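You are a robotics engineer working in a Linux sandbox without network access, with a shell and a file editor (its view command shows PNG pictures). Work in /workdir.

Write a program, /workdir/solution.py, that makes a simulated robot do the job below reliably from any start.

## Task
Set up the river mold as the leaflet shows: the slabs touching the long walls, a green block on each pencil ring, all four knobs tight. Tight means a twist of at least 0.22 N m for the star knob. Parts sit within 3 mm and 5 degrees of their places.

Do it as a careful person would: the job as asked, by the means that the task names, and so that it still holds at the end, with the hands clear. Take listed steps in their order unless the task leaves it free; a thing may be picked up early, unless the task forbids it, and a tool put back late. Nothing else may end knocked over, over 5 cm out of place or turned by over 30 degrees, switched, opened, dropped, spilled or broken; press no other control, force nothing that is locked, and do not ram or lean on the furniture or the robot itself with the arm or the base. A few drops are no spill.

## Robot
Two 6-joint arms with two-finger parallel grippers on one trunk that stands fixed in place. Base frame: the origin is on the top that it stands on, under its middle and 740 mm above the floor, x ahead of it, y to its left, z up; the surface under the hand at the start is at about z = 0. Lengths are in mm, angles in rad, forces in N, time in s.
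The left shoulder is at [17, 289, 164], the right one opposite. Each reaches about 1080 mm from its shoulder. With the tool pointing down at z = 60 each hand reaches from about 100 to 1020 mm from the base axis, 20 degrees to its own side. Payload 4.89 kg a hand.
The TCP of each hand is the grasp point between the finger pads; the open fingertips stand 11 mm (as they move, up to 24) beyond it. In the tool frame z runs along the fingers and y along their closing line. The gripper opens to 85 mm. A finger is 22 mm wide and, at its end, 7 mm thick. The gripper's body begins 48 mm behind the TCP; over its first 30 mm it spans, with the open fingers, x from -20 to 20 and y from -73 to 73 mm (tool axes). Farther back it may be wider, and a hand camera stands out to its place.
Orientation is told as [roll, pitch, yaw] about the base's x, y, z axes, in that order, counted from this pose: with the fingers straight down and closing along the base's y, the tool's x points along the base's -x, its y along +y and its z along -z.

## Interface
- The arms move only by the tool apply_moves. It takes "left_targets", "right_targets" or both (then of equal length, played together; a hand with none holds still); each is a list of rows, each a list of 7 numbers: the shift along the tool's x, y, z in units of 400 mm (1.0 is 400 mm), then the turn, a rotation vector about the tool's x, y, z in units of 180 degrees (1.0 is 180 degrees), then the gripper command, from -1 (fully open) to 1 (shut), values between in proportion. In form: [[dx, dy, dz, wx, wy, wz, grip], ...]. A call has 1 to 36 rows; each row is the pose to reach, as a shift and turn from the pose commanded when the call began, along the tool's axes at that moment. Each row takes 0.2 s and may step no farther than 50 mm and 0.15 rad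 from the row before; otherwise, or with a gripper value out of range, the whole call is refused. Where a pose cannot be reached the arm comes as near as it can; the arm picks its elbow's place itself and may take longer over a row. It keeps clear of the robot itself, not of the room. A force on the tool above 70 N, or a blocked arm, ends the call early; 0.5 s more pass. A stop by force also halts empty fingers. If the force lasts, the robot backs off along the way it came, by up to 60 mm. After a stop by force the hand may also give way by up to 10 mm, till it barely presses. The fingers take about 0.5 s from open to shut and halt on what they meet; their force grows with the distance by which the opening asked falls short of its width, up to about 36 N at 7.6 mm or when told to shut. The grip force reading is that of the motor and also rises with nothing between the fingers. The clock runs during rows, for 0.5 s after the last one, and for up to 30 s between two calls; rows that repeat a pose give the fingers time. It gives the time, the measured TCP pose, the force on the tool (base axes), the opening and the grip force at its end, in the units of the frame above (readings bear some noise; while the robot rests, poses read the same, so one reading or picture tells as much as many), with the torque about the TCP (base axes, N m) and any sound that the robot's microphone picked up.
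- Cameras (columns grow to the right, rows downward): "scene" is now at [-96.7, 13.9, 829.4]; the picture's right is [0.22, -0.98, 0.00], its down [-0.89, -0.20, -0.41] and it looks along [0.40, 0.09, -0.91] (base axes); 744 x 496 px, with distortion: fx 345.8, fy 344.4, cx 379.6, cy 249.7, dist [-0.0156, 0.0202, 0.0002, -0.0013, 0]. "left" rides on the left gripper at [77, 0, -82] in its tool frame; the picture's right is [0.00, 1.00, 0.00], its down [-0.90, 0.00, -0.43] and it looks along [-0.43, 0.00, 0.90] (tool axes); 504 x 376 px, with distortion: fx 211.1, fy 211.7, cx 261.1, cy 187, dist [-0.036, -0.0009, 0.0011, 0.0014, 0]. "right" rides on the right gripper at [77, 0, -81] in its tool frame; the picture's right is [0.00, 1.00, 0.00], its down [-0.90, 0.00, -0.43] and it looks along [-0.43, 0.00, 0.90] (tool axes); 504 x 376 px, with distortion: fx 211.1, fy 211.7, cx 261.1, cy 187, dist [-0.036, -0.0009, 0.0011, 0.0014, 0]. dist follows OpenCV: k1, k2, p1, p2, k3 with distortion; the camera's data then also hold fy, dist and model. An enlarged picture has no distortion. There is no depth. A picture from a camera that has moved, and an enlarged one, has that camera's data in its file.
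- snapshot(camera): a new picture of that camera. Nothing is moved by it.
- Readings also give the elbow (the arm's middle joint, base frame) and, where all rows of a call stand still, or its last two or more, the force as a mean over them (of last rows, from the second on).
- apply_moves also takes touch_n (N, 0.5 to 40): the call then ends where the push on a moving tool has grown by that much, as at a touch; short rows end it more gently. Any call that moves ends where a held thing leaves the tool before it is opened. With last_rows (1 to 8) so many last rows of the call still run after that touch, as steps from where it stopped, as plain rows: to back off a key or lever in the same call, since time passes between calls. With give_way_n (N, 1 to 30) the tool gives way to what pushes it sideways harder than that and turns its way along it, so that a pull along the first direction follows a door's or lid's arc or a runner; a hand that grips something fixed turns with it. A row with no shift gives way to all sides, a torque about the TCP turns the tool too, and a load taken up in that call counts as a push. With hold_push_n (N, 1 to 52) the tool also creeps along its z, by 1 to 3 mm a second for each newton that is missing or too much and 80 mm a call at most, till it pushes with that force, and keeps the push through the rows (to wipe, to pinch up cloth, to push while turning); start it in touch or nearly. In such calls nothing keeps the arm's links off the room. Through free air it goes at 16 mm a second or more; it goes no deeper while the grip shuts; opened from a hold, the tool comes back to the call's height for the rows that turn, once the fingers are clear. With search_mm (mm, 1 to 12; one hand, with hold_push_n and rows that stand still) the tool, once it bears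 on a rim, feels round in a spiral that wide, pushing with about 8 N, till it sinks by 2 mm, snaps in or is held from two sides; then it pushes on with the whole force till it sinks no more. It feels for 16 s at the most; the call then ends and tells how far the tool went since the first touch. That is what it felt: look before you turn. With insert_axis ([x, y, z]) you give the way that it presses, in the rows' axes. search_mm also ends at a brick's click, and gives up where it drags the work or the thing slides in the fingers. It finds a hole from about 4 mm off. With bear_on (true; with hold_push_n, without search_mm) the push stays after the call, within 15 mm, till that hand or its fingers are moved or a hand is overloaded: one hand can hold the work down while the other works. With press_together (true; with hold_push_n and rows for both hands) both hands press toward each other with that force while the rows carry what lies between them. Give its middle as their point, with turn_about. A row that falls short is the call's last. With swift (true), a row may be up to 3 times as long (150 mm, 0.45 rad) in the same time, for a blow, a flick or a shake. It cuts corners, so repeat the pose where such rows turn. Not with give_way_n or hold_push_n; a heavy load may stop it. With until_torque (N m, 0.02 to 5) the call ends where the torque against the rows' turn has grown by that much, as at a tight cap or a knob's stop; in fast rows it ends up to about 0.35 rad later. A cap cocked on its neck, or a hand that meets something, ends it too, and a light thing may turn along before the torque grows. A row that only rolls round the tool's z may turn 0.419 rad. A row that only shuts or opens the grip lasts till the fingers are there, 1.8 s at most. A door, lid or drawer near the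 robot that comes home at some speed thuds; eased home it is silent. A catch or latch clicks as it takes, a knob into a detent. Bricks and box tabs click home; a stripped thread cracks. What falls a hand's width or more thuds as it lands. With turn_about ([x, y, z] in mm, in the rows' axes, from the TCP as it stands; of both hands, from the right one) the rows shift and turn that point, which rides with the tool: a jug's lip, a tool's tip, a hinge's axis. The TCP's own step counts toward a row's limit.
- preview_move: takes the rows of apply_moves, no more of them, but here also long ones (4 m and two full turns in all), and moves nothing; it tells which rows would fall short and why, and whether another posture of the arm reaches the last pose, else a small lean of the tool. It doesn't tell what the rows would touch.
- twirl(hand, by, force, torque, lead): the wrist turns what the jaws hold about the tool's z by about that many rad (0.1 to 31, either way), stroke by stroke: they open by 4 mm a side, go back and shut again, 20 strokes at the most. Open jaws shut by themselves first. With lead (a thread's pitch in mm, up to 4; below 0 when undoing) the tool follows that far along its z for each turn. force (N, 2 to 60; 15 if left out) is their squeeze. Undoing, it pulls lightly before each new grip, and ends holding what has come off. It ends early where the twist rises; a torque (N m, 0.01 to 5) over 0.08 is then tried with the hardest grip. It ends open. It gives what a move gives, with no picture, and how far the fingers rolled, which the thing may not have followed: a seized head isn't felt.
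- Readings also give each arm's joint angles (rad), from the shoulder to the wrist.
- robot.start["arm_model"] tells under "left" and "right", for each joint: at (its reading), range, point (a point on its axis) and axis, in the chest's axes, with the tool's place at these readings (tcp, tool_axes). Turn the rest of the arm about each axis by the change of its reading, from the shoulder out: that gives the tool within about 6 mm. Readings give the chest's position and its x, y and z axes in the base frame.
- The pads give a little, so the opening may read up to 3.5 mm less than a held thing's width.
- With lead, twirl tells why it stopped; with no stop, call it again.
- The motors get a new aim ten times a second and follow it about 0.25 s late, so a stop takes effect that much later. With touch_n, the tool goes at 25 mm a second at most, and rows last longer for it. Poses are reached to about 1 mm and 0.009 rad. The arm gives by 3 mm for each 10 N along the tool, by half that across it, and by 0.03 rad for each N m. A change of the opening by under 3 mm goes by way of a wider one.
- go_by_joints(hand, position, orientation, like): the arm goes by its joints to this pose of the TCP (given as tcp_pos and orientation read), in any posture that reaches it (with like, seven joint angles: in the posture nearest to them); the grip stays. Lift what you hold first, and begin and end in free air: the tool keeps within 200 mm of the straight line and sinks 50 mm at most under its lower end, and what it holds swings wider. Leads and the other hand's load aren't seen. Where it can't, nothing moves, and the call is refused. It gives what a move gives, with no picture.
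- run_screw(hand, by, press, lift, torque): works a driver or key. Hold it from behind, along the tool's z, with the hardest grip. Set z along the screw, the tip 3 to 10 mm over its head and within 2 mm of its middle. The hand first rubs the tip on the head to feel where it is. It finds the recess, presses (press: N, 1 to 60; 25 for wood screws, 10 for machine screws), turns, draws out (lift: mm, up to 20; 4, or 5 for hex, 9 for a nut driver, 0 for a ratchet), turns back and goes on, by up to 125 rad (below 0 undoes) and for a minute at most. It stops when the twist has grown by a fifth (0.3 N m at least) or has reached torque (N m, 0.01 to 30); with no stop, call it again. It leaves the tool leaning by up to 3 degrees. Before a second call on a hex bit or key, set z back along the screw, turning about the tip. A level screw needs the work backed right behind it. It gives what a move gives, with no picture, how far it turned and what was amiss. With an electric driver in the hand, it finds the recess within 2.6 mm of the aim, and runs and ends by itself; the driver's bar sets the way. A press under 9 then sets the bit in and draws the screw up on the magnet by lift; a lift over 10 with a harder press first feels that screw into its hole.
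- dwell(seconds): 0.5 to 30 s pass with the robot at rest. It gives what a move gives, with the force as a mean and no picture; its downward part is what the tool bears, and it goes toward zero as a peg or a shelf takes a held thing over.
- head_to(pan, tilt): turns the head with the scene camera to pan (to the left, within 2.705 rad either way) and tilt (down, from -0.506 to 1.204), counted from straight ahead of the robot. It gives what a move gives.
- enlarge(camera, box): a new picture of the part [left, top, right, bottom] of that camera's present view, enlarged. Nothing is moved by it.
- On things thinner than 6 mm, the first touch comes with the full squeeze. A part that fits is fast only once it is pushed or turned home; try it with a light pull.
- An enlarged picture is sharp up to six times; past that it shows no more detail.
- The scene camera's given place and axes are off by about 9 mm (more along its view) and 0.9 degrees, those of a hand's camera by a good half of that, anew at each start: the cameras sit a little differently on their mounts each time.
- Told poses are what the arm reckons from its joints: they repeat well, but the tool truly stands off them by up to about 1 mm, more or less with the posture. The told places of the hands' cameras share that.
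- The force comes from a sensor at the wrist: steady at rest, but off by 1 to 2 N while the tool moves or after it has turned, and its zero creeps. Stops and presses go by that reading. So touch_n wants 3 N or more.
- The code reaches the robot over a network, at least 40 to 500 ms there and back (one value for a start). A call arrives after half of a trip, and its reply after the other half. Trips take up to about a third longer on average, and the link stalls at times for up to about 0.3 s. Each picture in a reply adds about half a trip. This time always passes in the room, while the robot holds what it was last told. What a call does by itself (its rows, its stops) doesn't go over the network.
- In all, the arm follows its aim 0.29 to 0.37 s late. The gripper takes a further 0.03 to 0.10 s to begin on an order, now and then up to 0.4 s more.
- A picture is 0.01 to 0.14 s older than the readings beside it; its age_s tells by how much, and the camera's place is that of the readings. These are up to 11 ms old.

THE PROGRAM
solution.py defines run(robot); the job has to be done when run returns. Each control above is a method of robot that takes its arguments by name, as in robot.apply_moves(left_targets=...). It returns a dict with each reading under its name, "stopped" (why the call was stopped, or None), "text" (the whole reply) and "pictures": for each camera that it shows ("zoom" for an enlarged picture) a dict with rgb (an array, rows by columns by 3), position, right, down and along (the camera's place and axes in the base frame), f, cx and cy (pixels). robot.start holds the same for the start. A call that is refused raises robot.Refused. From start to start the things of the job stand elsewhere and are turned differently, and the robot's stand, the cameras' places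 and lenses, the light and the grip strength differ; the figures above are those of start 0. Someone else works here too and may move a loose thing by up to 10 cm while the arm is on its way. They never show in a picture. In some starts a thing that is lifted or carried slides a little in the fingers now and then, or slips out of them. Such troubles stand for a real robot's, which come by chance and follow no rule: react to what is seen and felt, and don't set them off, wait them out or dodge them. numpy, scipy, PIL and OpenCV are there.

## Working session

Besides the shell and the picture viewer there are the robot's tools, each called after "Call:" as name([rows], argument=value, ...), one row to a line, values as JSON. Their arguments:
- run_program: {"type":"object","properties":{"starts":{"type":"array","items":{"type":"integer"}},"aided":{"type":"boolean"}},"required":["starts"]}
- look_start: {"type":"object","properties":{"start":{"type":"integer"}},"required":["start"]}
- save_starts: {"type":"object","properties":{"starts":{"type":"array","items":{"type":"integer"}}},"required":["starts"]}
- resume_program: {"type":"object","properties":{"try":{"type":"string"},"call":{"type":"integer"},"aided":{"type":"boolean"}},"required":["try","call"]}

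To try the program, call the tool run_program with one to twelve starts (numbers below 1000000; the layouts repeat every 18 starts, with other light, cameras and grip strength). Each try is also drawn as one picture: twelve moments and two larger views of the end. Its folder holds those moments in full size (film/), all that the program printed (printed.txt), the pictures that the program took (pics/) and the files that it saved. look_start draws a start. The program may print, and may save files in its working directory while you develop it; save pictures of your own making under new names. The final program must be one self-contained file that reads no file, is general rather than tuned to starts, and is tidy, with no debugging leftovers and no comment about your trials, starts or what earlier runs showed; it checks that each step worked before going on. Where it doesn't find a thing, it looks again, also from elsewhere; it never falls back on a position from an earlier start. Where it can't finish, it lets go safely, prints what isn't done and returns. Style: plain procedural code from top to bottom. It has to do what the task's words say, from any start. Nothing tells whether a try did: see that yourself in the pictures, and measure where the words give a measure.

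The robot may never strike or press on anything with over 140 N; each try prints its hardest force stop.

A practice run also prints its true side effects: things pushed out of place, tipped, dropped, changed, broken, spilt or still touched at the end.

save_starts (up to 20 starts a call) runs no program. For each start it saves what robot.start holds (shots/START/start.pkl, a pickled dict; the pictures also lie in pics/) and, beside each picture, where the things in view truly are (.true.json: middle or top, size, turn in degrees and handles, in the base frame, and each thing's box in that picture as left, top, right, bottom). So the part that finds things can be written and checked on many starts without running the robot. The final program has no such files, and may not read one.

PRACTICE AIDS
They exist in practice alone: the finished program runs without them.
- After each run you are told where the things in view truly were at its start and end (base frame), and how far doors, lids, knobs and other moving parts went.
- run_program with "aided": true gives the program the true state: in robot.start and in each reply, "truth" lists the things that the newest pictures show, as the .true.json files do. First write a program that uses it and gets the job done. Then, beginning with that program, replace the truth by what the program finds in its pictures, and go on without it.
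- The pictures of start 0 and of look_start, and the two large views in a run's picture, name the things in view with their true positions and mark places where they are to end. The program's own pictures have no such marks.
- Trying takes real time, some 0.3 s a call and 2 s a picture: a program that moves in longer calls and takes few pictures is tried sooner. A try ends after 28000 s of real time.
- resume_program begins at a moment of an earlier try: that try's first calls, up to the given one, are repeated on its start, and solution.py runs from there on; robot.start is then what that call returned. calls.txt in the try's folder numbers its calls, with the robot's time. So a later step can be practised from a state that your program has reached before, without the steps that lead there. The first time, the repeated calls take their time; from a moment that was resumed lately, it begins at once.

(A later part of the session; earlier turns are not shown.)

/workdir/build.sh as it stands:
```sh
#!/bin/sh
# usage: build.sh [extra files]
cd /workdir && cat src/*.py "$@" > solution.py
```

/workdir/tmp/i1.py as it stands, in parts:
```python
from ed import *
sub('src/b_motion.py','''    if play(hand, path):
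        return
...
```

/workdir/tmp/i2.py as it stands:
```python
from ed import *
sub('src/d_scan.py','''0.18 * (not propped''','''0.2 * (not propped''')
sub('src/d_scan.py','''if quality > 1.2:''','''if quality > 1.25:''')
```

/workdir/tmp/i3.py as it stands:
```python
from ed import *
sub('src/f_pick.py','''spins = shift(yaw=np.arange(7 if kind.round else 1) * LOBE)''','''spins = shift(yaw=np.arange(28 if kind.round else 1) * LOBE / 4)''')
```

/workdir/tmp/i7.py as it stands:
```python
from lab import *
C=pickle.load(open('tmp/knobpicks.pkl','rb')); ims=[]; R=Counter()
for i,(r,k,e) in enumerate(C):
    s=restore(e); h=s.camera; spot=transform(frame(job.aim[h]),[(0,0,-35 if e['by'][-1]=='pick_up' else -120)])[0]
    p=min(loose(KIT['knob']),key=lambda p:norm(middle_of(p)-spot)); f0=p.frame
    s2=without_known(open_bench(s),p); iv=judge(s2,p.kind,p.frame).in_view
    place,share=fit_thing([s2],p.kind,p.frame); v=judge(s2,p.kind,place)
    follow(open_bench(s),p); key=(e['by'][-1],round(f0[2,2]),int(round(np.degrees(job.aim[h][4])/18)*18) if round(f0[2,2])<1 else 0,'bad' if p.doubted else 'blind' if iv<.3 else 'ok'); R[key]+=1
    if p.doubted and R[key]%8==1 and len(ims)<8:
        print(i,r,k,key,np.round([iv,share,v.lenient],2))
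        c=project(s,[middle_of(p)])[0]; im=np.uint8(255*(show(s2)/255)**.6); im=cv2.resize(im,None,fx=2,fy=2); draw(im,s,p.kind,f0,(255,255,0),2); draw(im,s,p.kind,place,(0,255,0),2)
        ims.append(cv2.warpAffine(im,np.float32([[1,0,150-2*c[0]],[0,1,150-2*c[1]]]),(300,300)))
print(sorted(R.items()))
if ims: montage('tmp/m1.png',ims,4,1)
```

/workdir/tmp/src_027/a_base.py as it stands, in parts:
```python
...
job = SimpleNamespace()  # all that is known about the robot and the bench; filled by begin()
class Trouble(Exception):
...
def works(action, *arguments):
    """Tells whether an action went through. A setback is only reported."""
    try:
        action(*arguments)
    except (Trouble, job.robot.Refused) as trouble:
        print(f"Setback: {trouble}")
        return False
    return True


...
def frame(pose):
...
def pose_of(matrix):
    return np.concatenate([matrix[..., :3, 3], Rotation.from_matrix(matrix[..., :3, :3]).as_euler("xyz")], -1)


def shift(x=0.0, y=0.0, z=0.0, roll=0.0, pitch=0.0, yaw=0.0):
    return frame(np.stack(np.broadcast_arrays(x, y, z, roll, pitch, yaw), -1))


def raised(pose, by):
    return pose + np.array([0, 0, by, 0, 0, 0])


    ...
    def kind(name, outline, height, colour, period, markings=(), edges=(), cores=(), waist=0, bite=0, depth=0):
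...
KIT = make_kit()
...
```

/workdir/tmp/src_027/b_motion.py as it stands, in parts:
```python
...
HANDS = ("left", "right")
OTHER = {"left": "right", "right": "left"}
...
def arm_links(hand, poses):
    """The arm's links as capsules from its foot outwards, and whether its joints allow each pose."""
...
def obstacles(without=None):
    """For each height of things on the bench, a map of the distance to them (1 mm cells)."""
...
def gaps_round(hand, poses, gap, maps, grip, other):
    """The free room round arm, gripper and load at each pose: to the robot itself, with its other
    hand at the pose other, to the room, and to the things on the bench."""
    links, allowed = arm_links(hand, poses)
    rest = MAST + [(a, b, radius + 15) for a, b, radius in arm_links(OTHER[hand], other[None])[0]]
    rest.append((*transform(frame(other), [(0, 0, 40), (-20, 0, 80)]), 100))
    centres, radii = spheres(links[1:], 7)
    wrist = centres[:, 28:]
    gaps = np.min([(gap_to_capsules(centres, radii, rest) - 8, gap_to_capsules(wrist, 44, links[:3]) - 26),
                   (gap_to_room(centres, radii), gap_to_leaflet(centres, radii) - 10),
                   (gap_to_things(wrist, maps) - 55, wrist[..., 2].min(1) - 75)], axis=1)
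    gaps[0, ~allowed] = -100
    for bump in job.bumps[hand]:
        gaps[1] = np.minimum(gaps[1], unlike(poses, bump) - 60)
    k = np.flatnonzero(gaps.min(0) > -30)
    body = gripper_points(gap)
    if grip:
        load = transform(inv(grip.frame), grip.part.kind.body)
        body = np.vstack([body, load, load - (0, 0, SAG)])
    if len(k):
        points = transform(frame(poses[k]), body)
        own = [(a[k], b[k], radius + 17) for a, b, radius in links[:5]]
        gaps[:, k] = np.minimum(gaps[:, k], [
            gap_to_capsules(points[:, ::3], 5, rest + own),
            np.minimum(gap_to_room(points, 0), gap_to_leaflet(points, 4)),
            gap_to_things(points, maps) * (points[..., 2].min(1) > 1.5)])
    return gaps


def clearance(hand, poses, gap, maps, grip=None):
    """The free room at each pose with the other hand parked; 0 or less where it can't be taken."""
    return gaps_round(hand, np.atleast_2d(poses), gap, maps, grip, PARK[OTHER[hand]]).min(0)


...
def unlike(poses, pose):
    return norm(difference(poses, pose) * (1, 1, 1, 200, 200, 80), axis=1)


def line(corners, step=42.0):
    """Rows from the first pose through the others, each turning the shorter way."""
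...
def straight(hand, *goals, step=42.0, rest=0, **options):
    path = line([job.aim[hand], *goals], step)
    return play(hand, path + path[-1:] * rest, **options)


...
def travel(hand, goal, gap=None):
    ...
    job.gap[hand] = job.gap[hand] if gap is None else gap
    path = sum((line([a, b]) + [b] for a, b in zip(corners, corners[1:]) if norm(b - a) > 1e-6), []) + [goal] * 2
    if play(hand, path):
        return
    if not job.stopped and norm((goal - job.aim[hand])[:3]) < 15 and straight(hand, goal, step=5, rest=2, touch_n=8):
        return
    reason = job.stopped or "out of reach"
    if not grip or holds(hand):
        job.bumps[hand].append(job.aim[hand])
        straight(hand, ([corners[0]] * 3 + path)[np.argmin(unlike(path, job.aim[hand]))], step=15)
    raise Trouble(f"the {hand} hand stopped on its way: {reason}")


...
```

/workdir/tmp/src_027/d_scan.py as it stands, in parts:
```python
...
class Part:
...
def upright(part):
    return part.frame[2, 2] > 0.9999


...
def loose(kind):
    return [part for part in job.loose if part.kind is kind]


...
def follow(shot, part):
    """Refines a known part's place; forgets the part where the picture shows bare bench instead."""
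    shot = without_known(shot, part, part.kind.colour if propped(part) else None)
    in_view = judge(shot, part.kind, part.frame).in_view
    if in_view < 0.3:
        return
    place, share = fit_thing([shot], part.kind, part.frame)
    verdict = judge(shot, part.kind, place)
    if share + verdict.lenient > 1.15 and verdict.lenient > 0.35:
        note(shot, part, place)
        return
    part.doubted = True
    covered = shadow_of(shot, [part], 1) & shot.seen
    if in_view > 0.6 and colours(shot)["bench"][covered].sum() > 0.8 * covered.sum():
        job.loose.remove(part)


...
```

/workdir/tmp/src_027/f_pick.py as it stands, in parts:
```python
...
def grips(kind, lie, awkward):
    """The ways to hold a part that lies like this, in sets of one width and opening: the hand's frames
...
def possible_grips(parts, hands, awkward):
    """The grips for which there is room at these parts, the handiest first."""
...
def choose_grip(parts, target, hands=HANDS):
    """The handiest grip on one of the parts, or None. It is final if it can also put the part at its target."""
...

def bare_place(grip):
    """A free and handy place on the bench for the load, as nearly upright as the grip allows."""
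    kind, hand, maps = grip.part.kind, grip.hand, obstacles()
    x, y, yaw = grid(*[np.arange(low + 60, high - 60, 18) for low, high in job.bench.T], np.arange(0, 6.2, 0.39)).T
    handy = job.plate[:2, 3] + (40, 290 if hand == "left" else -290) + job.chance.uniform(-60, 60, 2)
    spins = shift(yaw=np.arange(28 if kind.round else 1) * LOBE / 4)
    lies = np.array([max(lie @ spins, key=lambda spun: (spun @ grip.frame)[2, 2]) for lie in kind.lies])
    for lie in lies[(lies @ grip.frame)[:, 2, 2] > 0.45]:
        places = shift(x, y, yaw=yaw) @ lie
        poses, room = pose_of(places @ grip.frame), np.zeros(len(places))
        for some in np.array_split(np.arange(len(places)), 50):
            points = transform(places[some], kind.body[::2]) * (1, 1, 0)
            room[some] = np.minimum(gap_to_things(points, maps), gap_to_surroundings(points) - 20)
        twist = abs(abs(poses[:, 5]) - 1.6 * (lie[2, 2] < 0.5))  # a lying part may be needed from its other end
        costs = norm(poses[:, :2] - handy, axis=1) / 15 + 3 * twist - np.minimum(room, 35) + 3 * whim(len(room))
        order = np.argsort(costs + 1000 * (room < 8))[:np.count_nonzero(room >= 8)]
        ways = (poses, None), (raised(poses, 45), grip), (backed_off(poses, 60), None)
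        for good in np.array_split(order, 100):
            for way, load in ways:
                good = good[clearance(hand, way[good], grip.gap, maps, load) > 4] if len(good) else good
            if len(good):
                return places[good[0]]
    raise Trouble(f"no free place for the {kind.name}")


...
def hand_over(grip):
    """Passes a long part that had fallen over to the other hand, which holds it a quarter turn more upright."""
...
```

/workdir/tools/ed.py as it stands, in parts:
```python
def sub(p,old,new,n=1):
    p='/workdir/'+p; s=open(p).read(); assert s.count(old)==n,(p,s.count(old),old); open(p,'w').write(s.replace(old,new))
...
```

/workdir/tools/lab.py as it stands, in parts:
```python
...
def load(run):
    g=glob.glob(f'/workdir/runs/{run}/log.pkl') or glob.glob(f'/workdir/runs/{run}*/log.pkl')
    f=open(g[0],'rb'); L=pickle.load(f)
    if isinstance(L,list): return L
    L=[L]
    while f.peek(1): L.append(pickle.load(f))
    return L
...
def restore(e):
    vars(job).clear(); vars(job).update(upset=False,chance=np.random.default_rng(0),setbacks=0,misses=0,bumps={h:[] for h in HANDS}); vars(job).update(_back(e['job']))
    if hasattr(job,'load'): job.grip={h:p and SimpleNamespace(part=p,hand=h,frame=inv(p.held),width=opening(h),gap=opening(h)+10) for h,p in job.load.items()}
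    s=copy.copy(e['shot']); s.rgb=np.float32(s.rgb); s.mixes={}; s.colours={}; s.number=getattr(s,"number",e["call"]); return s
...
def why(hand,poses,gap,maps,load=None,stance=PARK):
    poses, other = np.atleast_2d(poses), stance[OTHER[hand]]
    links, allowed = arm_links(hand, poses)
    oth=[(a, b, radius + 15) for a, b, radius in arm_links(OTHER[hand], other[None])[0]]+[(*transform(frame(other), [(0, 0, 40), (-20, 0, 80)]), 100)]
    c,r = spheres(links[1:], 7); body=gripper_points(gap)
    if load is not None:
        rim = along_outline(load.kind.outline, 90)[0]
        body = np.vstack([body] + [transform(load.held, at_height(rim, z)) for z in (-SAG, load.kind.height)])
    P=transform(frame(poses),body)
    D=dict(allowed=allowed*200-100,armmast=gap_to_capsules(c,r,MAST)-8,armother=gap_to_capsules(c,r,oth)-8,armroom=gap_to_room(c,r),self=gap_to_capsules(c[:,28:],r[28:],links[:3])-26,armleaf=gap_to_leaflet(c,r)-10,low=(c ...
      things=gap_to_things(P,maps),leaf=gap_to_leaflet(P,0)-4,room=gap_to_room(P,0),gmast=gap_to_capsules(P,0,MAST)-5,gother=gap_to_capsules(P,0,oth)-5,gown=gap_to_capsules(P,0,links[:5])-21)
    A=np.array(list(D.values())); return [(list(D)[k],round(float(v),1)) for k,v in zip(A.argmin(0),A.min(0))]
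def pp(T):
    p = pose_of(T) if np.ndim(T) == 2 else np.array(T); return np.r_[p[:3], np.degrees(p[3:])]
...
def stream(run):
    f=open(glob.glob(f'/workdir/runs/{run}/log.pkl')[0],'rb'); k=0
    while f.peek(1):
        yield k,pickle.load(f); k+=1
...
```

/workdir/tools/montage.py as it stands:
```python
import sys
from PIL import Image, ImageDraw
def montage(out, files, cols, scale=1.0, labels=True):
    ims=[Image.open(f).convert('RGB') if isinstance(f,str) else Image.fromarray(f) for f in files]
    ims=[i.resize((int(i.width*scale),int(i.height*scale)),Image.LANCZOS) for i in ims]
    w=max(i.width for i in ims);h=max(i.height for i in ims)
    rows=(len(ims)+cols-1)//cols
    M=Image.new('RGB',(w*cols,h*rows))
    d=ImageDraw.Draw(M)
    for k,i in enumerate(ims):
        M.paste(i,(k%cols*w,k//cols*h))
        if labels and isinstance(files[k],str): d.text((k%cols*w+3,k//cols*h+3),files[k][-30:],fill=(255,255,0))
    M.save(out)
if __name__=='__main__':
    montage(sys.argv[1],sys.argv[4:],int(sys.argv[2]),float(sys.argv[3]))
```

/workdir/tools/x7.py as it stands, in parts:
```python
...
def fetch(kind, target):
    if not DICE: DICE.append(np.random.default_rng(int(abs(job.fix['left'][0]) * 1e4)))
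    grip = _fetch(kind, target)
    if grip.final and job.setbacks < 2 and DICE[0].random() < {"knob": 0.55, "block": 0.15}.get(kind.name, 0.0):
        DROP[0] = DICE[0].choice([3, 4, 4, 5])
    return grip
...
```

View /workdir/tmp/m1.png

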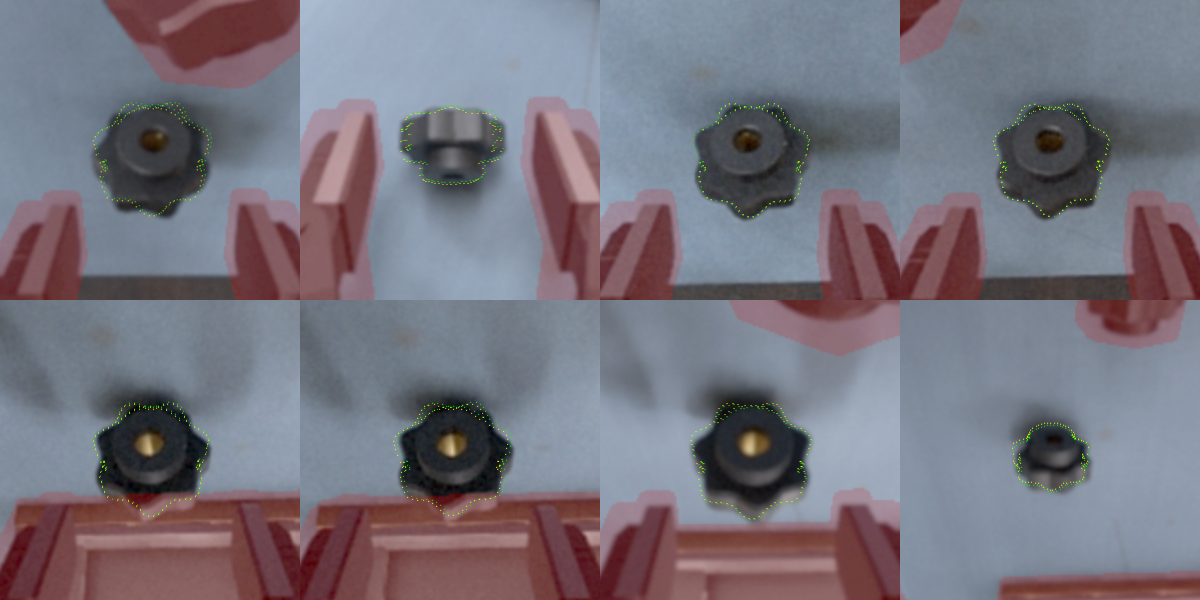

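```bash
cd /workdir && cat > tmp/i8.py <<'EOF'
from ed import *
sub('src/d_scan.py','''if share + verdict.lenient > 1.15 and verdict.lenient > 0.35:''','''if share + verdict.lenient > (1.15 if upright(part) else 0.8) and verdict.lenient > 0.35:''')
sub('src/b_motion.py','''(a, b, radius + 15) for a, b, radius in arm_links(OTHER''','''(a, b, radius + 27) for a, b, radius in arm_links(OTHER''')
sub('src/b_motion.py','''unlike(poses, bump) - 60)''','''0.4 * unlike(poses, bump) - 20)''')
sub('src/b_motion.py','''        job.bumps[hand].append(job.aim[hand])
        straight(hand, ([corners[0]] * 3 + path)[np.argmin(unlike(path, job.aim[hand]))], step=15)
''','''        way = corners[:1] + line(corners, 14)
        k = np.argmin(unlike(way, job.aim[hand]))
        job.bumps[hand].append(way[min(k + 1, len(way) - 1)])
        straight(hand, way[max(k - 6, 0)], step=15)
''')
EOF
./py tmp/i8.py && ./build.sh && ./py tmp/i7.py | tail -3; cat > tmp/i9.py <<'EOF'
from lab import *
E={k:e for k,e in stream('027_start91') if 100<k<109}
restore(E[108]); g=job.grip['right']; job.bumps['right']=[raised(job.aim['right'],14)]
def fake(hand,path,**o): print([pp(p).round().tolist() for p in path[:3]]); return True
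S.play=fake
t=time.time(); works(travel,'right',np.array([411,-254,59,0,.15,.1])); print(time.time()-t)
k=[k for k,e in E.items() if e['by'][-2:]==['fetch','view']][0]; restore(E[k]); p=loose(KIT['block'])[0]
g=choose_grip([p],job.rings[0]); print(g.hand,pp(p.frame@g.frame),g.final)
# hand-overs
for r in ('018_start19','018_start23','018_start31'):
    last=-9
    for k,e in enumerate(load(r)):
        if e['by'][-1]=='hand_over' and k>last+2:
            last=k; restore(e); g=[g for g in job.grip.values() if g][0]
            class Done(Exception): pass
            def tr(h,p,*a): print(r,g.part.kind.name,h,pp(p).round()); raise Done
            S.travel=tr
            try: S.hand_over(g)
            except Done: pass
            except Trouble as t: print(r,t)
EOF
./py tmp/i9.py
```

```text
225 027_start90 128 ('pick_up', 0, -36, 'bad') [0.6  0.32 0.27]
243 027_start90 470 ('pick_up', 0, -36, 'bad') [0.6  0.35 0.28]
[(('pick_up', -1, -36, 'ok'), 1), (('pick_up', -1, 54, 'ok'), 41), (('pick_up', 0, -36, 'bad'), 17), (('pick_up', 0, -36, 'ok'), 84), (('pick_up', 0, 0, 'ok'), 6), (('pick_up', 0, 18, 'ok'), 5), (('pick_up', 0, 54, 'ok'), 5), (('pick_up', 1, 0, 'ok'), 52), (('view', -1, -18, 'ok'), 1), (('view', -1, 0, 'ok'), 34), (('view', -1, 18, 'ok'), 5), (('view', 0, -18, 'ok'), 14), (('view', 0, 0, 'ok'), 87), (('view', 0, 18, 'ok'), 5), (('view', 1, 0, 'ok'), 42)]
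[[221.0, 150.0, 85.0, 0.0, 7.0, -9.0], [237.0, 125.0, 102.0, 0.0, 6.0, -3.0], [252.0, 99.0, 120.0, 0.0, 5.0, 4.0]]
0.5506808757781982
left [201.57 175.82  29.13   0.     0.    10.93] True
018_start19 short wall right [275. -73. 123.  45.   0.   0.]
018_start31 long wall left [ 438.  350.  120.   45.    0. -180.]
018_start31 short wall right [ 340.  -58.  125.  -45.    6. -156.]
```

View /workdir/tmp/m1.png

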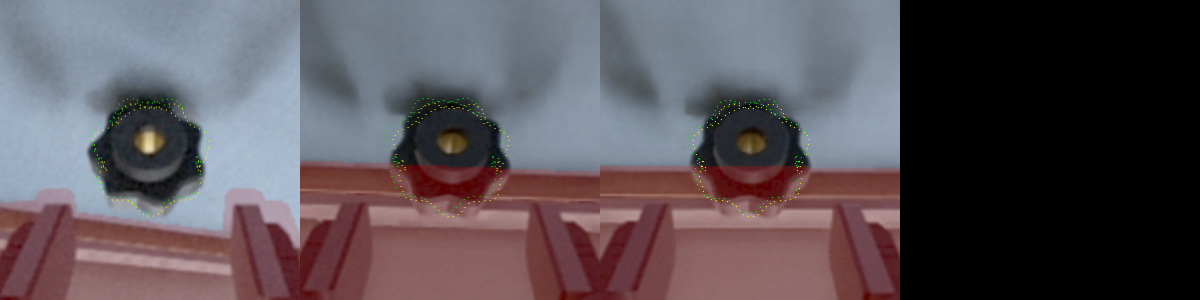

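```bash
cd /workdir && cat > tmp/i8.py <<'EOF'
from ed import *
sub('src/d_scan.py','''(1.15 if upright(part) else 0.8)''','''1.15''')
sub('src/d_scan.py','''    part.doubted = True
''','''    part.doubted = upright(part) or not part.kind.round  # a small fallen part merges with its shadow
''')
EOF
./py tmp/i8.py && ./build.sh && ./py tmp/i7.py | tail -1 | cut -c1-200; for r in 86 88 89 90 92; do ./ev 027_start$r | grep -E '==|Setback|PUT|TIP|INSERT knob' | grep -v 'on purpose\|given up\|where it was' | sed 's/ grip.*final/ /; s/knob //; s/PUT_DOWN/PUT/; s/Setback: //' | head -40 | tr '\n' ';' | cut -c1-900; echo; done
```

```text
[(('pick_up', -1, -36, 'ok'), 1), (('pick_up', -1, 54, 'ok'), 41), (('pick_up', 0, -36, 'ok'), 101), (('pick_up', 0, 0, 'ok'), 6), (('pick_up', 0, 18, 'ok'), 5), (('pick_up', 0, 54, 'ok'), 5), (('pick
== /workdir/runs/027_start86;INSERT 0.3;TIP 4 [260 -101 148 0 -0 -11];TIP 5 [328 -175 148 0 8 3];INSERT 1.0;PUT [354 -288 17 88 -90 0];PUT [461 -235 17 -90 -77 -0];PUT [444 -208 0 0 0 117];INSERT -0.0;PUT [390 -252 17 -90 -77 178];PUT [426 -280 0 0 0 140];TIP 4 [452 -30 148 0 -0 -0];INSERT 0.2;

== /workdir/runs/027_start88;TIP 4 [321 -168 147 0 -0 4];TIP 4 [227 109 148 0 0 -6];INSERT 0.5;TIP 5 [395 -106 105 0 25 2];PUT [425 -171 17 -90 64 -0];PUT [426 -224 17 90 -64 -1];PUT [426 -206 17 -90 77 178];PUT [389 -225 17 -90 77 -0];PUT [336 -234 0 0 0 162];INSERT 0.1;PUT [479 -135 17 -90 -64 -0];PUT [479 -225 17 -90 77 -0];PUT [354 -234 0 0 0 162];INSERT -0.7;

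== /workdir/runs/027_start89;the block has slid in the fingers;PUT block [480 -140 0 0 0 28];TIP 5 [272 -36 147 0 -0 -4];INSERT -0.2;TIP 5 [434 40 148 0 -0 17];TIP 3 [357 -302 149 0 8 83];INSERT -0.0;PUT [408 -256 17 -90 64 178];PUT [425 -203 17 -90 -12 -0];PUT [425 -203 17 -90 -77 -0];PUT [354 -184 17 -90 77 178];PUT [426 -202 17 -90 77 178];the didn't come up with the hand;INSERT 1.0;PUT [425 -203 17 -90 -77 -0];PUT [404 -131 17 -90 -77 -159];PUT [462 -212 0 0 0 6];INSERT -1.6;

== /workdir/runs/027_start90;INSERT 0.4;TIP 5 [359 -21 148 0 0 4];INSERT -0.7;INSERT 0.9;PUT [389 -133 17 -90 -90 0];PUT [444 461 17 -90 77 178];PUT [372 326 0 0 0 -175];INSERT 0.3;

== /workdir/runs/027_start92;the left hand stopped on its way: r1 the held thing left the tool;PUT slab [336 362 0 0 0 0];TIP 5 [297 -106 148 0 -0 4];INSERT 0.6;TIP 4 [228 -124 149 0 8 55];INSERT 0.5;PUT [447 -186 17 90 -12 -158];PUT [336 -150 17 -90 77 178];PUT [336 -160 0 0 0 117];
```

```bash
cd /workdir && cat > tmp/i8.py <<'EOF'
from ed import *
sub('src/f_pick.py','''            if len(good):
                return places[good[0]]
''','''            if len(good) and not dead_end(Part(kind, places[good[0]])):
                return places[good[0]]
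''')
sub('src/f_pick.py','''def bare_place(grip):''','''def dead_end(part):
    """Whether a small part lies on its side with no room for a grip that sets it upright."""
    return (part.kind.round and abs(part.frame[2, 2]) < 0.5
            and not any(grip.frame[2, 2] > 0.45 for grip in possible_grips([part], HANDS, False)))


def bare_place(grip):''')
EOF
./py tmp/i8.py && ./build.sh && cat > tmp/i4.py <<'EOF'
from lab import *
for r in ('026_start76','027_start87','027_start88','027_start89'):
    n=0
    for k,e in stream(r):
        if e['by'][-1]=='put_down' and e['shot'].camera=='scene' and n<4:
            restore(e); g=[g for g in job.grip.values() if g][0]; n+=1; job.setbacks=2; out=[g.part.frame[2,2].round()]; t=time.time()
            for i in range(5):
                g.part.frame=bare_place(g); job.grip[g.hand]=None; job.loose.append(g.part); out.append(g.part.frame[2,2].round())
                if upright(g.part): break
                g=choose_grip([g.part],None); job.loose.remove(g.part)
            print(r,k,g.part.kind.name,out,round(time.time()-t,1))
EOF
./py tmp/i4.py
```

```text
Still running in the background as job /tmp/bash_jobs.1000/32c2b7c77163 (pid 10587).
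```

```bash
cd /workdir && kill -INT -- -$(cat /tmp/bash_jobs.1000/32c2b7c77163/pid); sleep 3; cat /tmp/bash_jobs.1000/32c2b7c77163/stdout; tail -20 /tmp/bash_jobs.1000/32c2b7c77163/stderr | grep File; ps aux | grep i4.py | head -3
```

```text
026_start76 143 knob [-1.0, -1.0, -1.0, -1.0, -1.0, -1.0] 195.4
026_start76 151 knob [-1.0, -1.0, -1.0, -1.0, -1.0, -1.0] 195.9
026_start76 159 knob [-1.0, -1.0, -1.0, -1.0, -1.0, -1.0] 180.6
  File "/workdir/tmp/i4.py", line 8, in <module>
  File "/workdir/solution.py", line 1355, in bare_place
  File "/workdir/solution.py", line 353, in clearance
  File "/workdir/solution.py", line 345, in gaps_round
  File "/workdir/solution.py", line 270, in gap_to_capsules
agent    10618  0.0  0.0   4320  2644 ?        S    11:36   0:00 grep i4.py
```

```bash
cd /workdir && cat > tmp/i5.py <<'EOF'
from lab import *
for k,e in stream('026_start76'):
    if k==143: break
restore(e); K=KIT['knob']
for lie in K.lies[1:3]:
  for yaw in (0,1.57,3.14,-1.57):
    p=Part(K,shift(420,-260,yaw=yaw)@lie)
    for fr,c,w,g in grips(K,lie,False):
        P=pose_of(p.frame@fr); print(yaw,fr[:,2,2].round(2),np.degrees(P[:,4:]).round().tolist(),clearance('right',P,g,obstacles()).round(1),round(w,1), [round(g.frame[2,2],2) for g in possible_grips([p],HANDS,False)])
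EOF
./py tmp/i5.py
```

```text
0 [-0.58  0.81  0.58 -0.81] [[-36.0, -0.0], [54.0, 0.0], [-36.0, 180.0], [54.0, 180.0]] [  11.    29.7 -100.  -100. ] 37.0 [-0.58]
1.57 [-0.58  0.81  0.58 -0.81] [[-36.0, 90.0], [54.0, 90.0], [-36.0, -90.0], [54.0, -90.0]] [  3.2 -16.4  28.6 -24.3] 37.0 [0.58, 0.58]
3.14 [-0.58  0.81  0.58 -0.81] [[-36.0, 180.0], [54.0, 180.0], [-36.0, -0.0], [54.0, -0.0]] [-100.  -100.    -6.4   29.7] 37.0 [0.58, -0.81]
-1.57 [-0.58  0.81  0.58 -0.81] [[-36.0, -90.0], [54.0, -90.0], [-36.0, 90.0], [54.0, 90.0]] [ 17.4 -34.4  -5.3 -19.9] 37.0 [-0.58, -0.58]
0 [ 0.58 -0.81 -0.58  0.81] [[-36.0, -0.0], [54.0, 0.0], [-36.0, 180.0], [54.0, 180.0]] [  -6.6   29.7 -100.  -100. ] 37.0 [0.58, -0.81]
1.57 [ 0.58 -0.81 -0.58  0.81] [[-36.0, 90.0], [54.0, 90.0], [-36.0, -90.0], [54.0, -90.0]] [ -5.6 -19.8  17.4 -34.3] 37.0 [-0.58, -0.58]
3.14 [ 0.58 -0.81 -0.58  0.81] [[-36.0, 180.0], [54.0, 180.0], [-36.0, -0.0], [54.0, -0.0]] [-100.  -100.    11.2   29.7] 37.0 [-0.58]
-1.57 [ 0.58 -0.81 -0.58  0.81] [[-36.0, -90.0], [54.0, -90.0], [-36.0, 90.0], [54.0, 90.0]] [ 28.6 -24.3   3.4 -16.5] 37.0 [0.58, 0.58]
```

```bash
cd /workdir && cat > tmp/i8.py <<'EOF'
from ed import *
sub('src/f_pick.py','''    lies = np.array([max(lie @ spins, key=lambda spun: (spun @ grip.frame)[2, 2]) for lie in kind.lies])
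    for lie in lies[(lies @ grip.frame)[:, 2, 2] > 0.45]:
        places = shift(x, y, yaw=yaw) @ lie
        poses, room = pose_of(places @ grip.frame), np.zeros(len(places))
''','''    for lie in kind.lies:
        spin = spins[np.argmax((lie @ spins @ grip.frame)[:, 2, 2])]
        if (lie @ spin @ grip.frame)[2, 2] < 0.45:
            continue
        places = shift(x, y, yaw=yaw) @ lie
        poses, room = pose_of(places @ spin @ grip.frame), np.zeros(len(places))
''')
sub('src/f_pick.py','''                return places[good[0]]
''','''                return places[good[0]] @ spin
''')
EOF
./py tmp/i8.py && ./build.sh && timeout 500 ./py -u tmp/i4.py
```

```text
Traceback (most recent call last):
  File "/workdir/tmp/i4.py", line 10, in <module>
    g=choose_grip([g.part],None); job.loose.remove(g.part)
                                                   ^^^^^^
AttributeError: 'NoneType' object has no attribute 'part'
```

```bash
cd /workdir && sed -i 's/                g=choose_grip/                g.part.frame=max(g.part.frame@shift(yaw=np.arange(28)*LOBE\/4),key=lambda f:(f@inv(g.part.kind.lies))[:,2,2].max()); g=choose_grip/' tmp/i4.py && timeout 500 ./py -u tmp/i4.py
```

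```text
026_start76 143 knob [-1.0, 0.0, 1.0] 3.9
026_start76 151 knob [-1.0, 0.0, 1.0] 4.8
026_start76 159 knob [-1.0, 0.0, 1.0] 3.7
026_start76 167 knob [-1.0, 0.0, 1.0] 5.2
027_start87 51 slab [1.0, 1.0] 1.9
027_start87 151 knob [-1.0, 0.0, 1.0] 3.7
027_start87 159 knob [0.0, 0.0, 1.0] 3.3
027_start87 217 knob [0.0, 0.0, 1.0] 2.9
027_start88 127 knob [-1.0, 0.0, 1.0] 3.7
027_start88 135 knob [-1.0, 0.0, 1.0] 3.1
027_start88 196 knob [0.0, 0.0, 1.0] 3.0
027_start88 213 knob [0.0, 0.0, 1.0] 2.8
027_start89 64 block [1.0, 1.0] 1.4
027_start89 149 knob [-1.0, 0.0, 1.0] 3.8
027_start89 157 knob [-1.0, 0.0, 1.0] 2.9
027_start89 257 knob [0.0, 0.0, 1.0] 2.9
```

```bash
cd /workdir && sed 's/{"knob": 0.55, "block": 0.15}.get(kind.name, 0.0)/{"knob": 0.4, "block": 0.3}.get(kind.name, 0.15)/; s/choice(\[3, 4, 4, 5\])/choice([2, 3, 3, 4, 4, 5])/' tools/x7.py > tools/x8.py && ./build.sh tools/x8.py tools/dev.py && python -c "import solution" && cp -r src tmp/src_028
```

```text
(no output)
```

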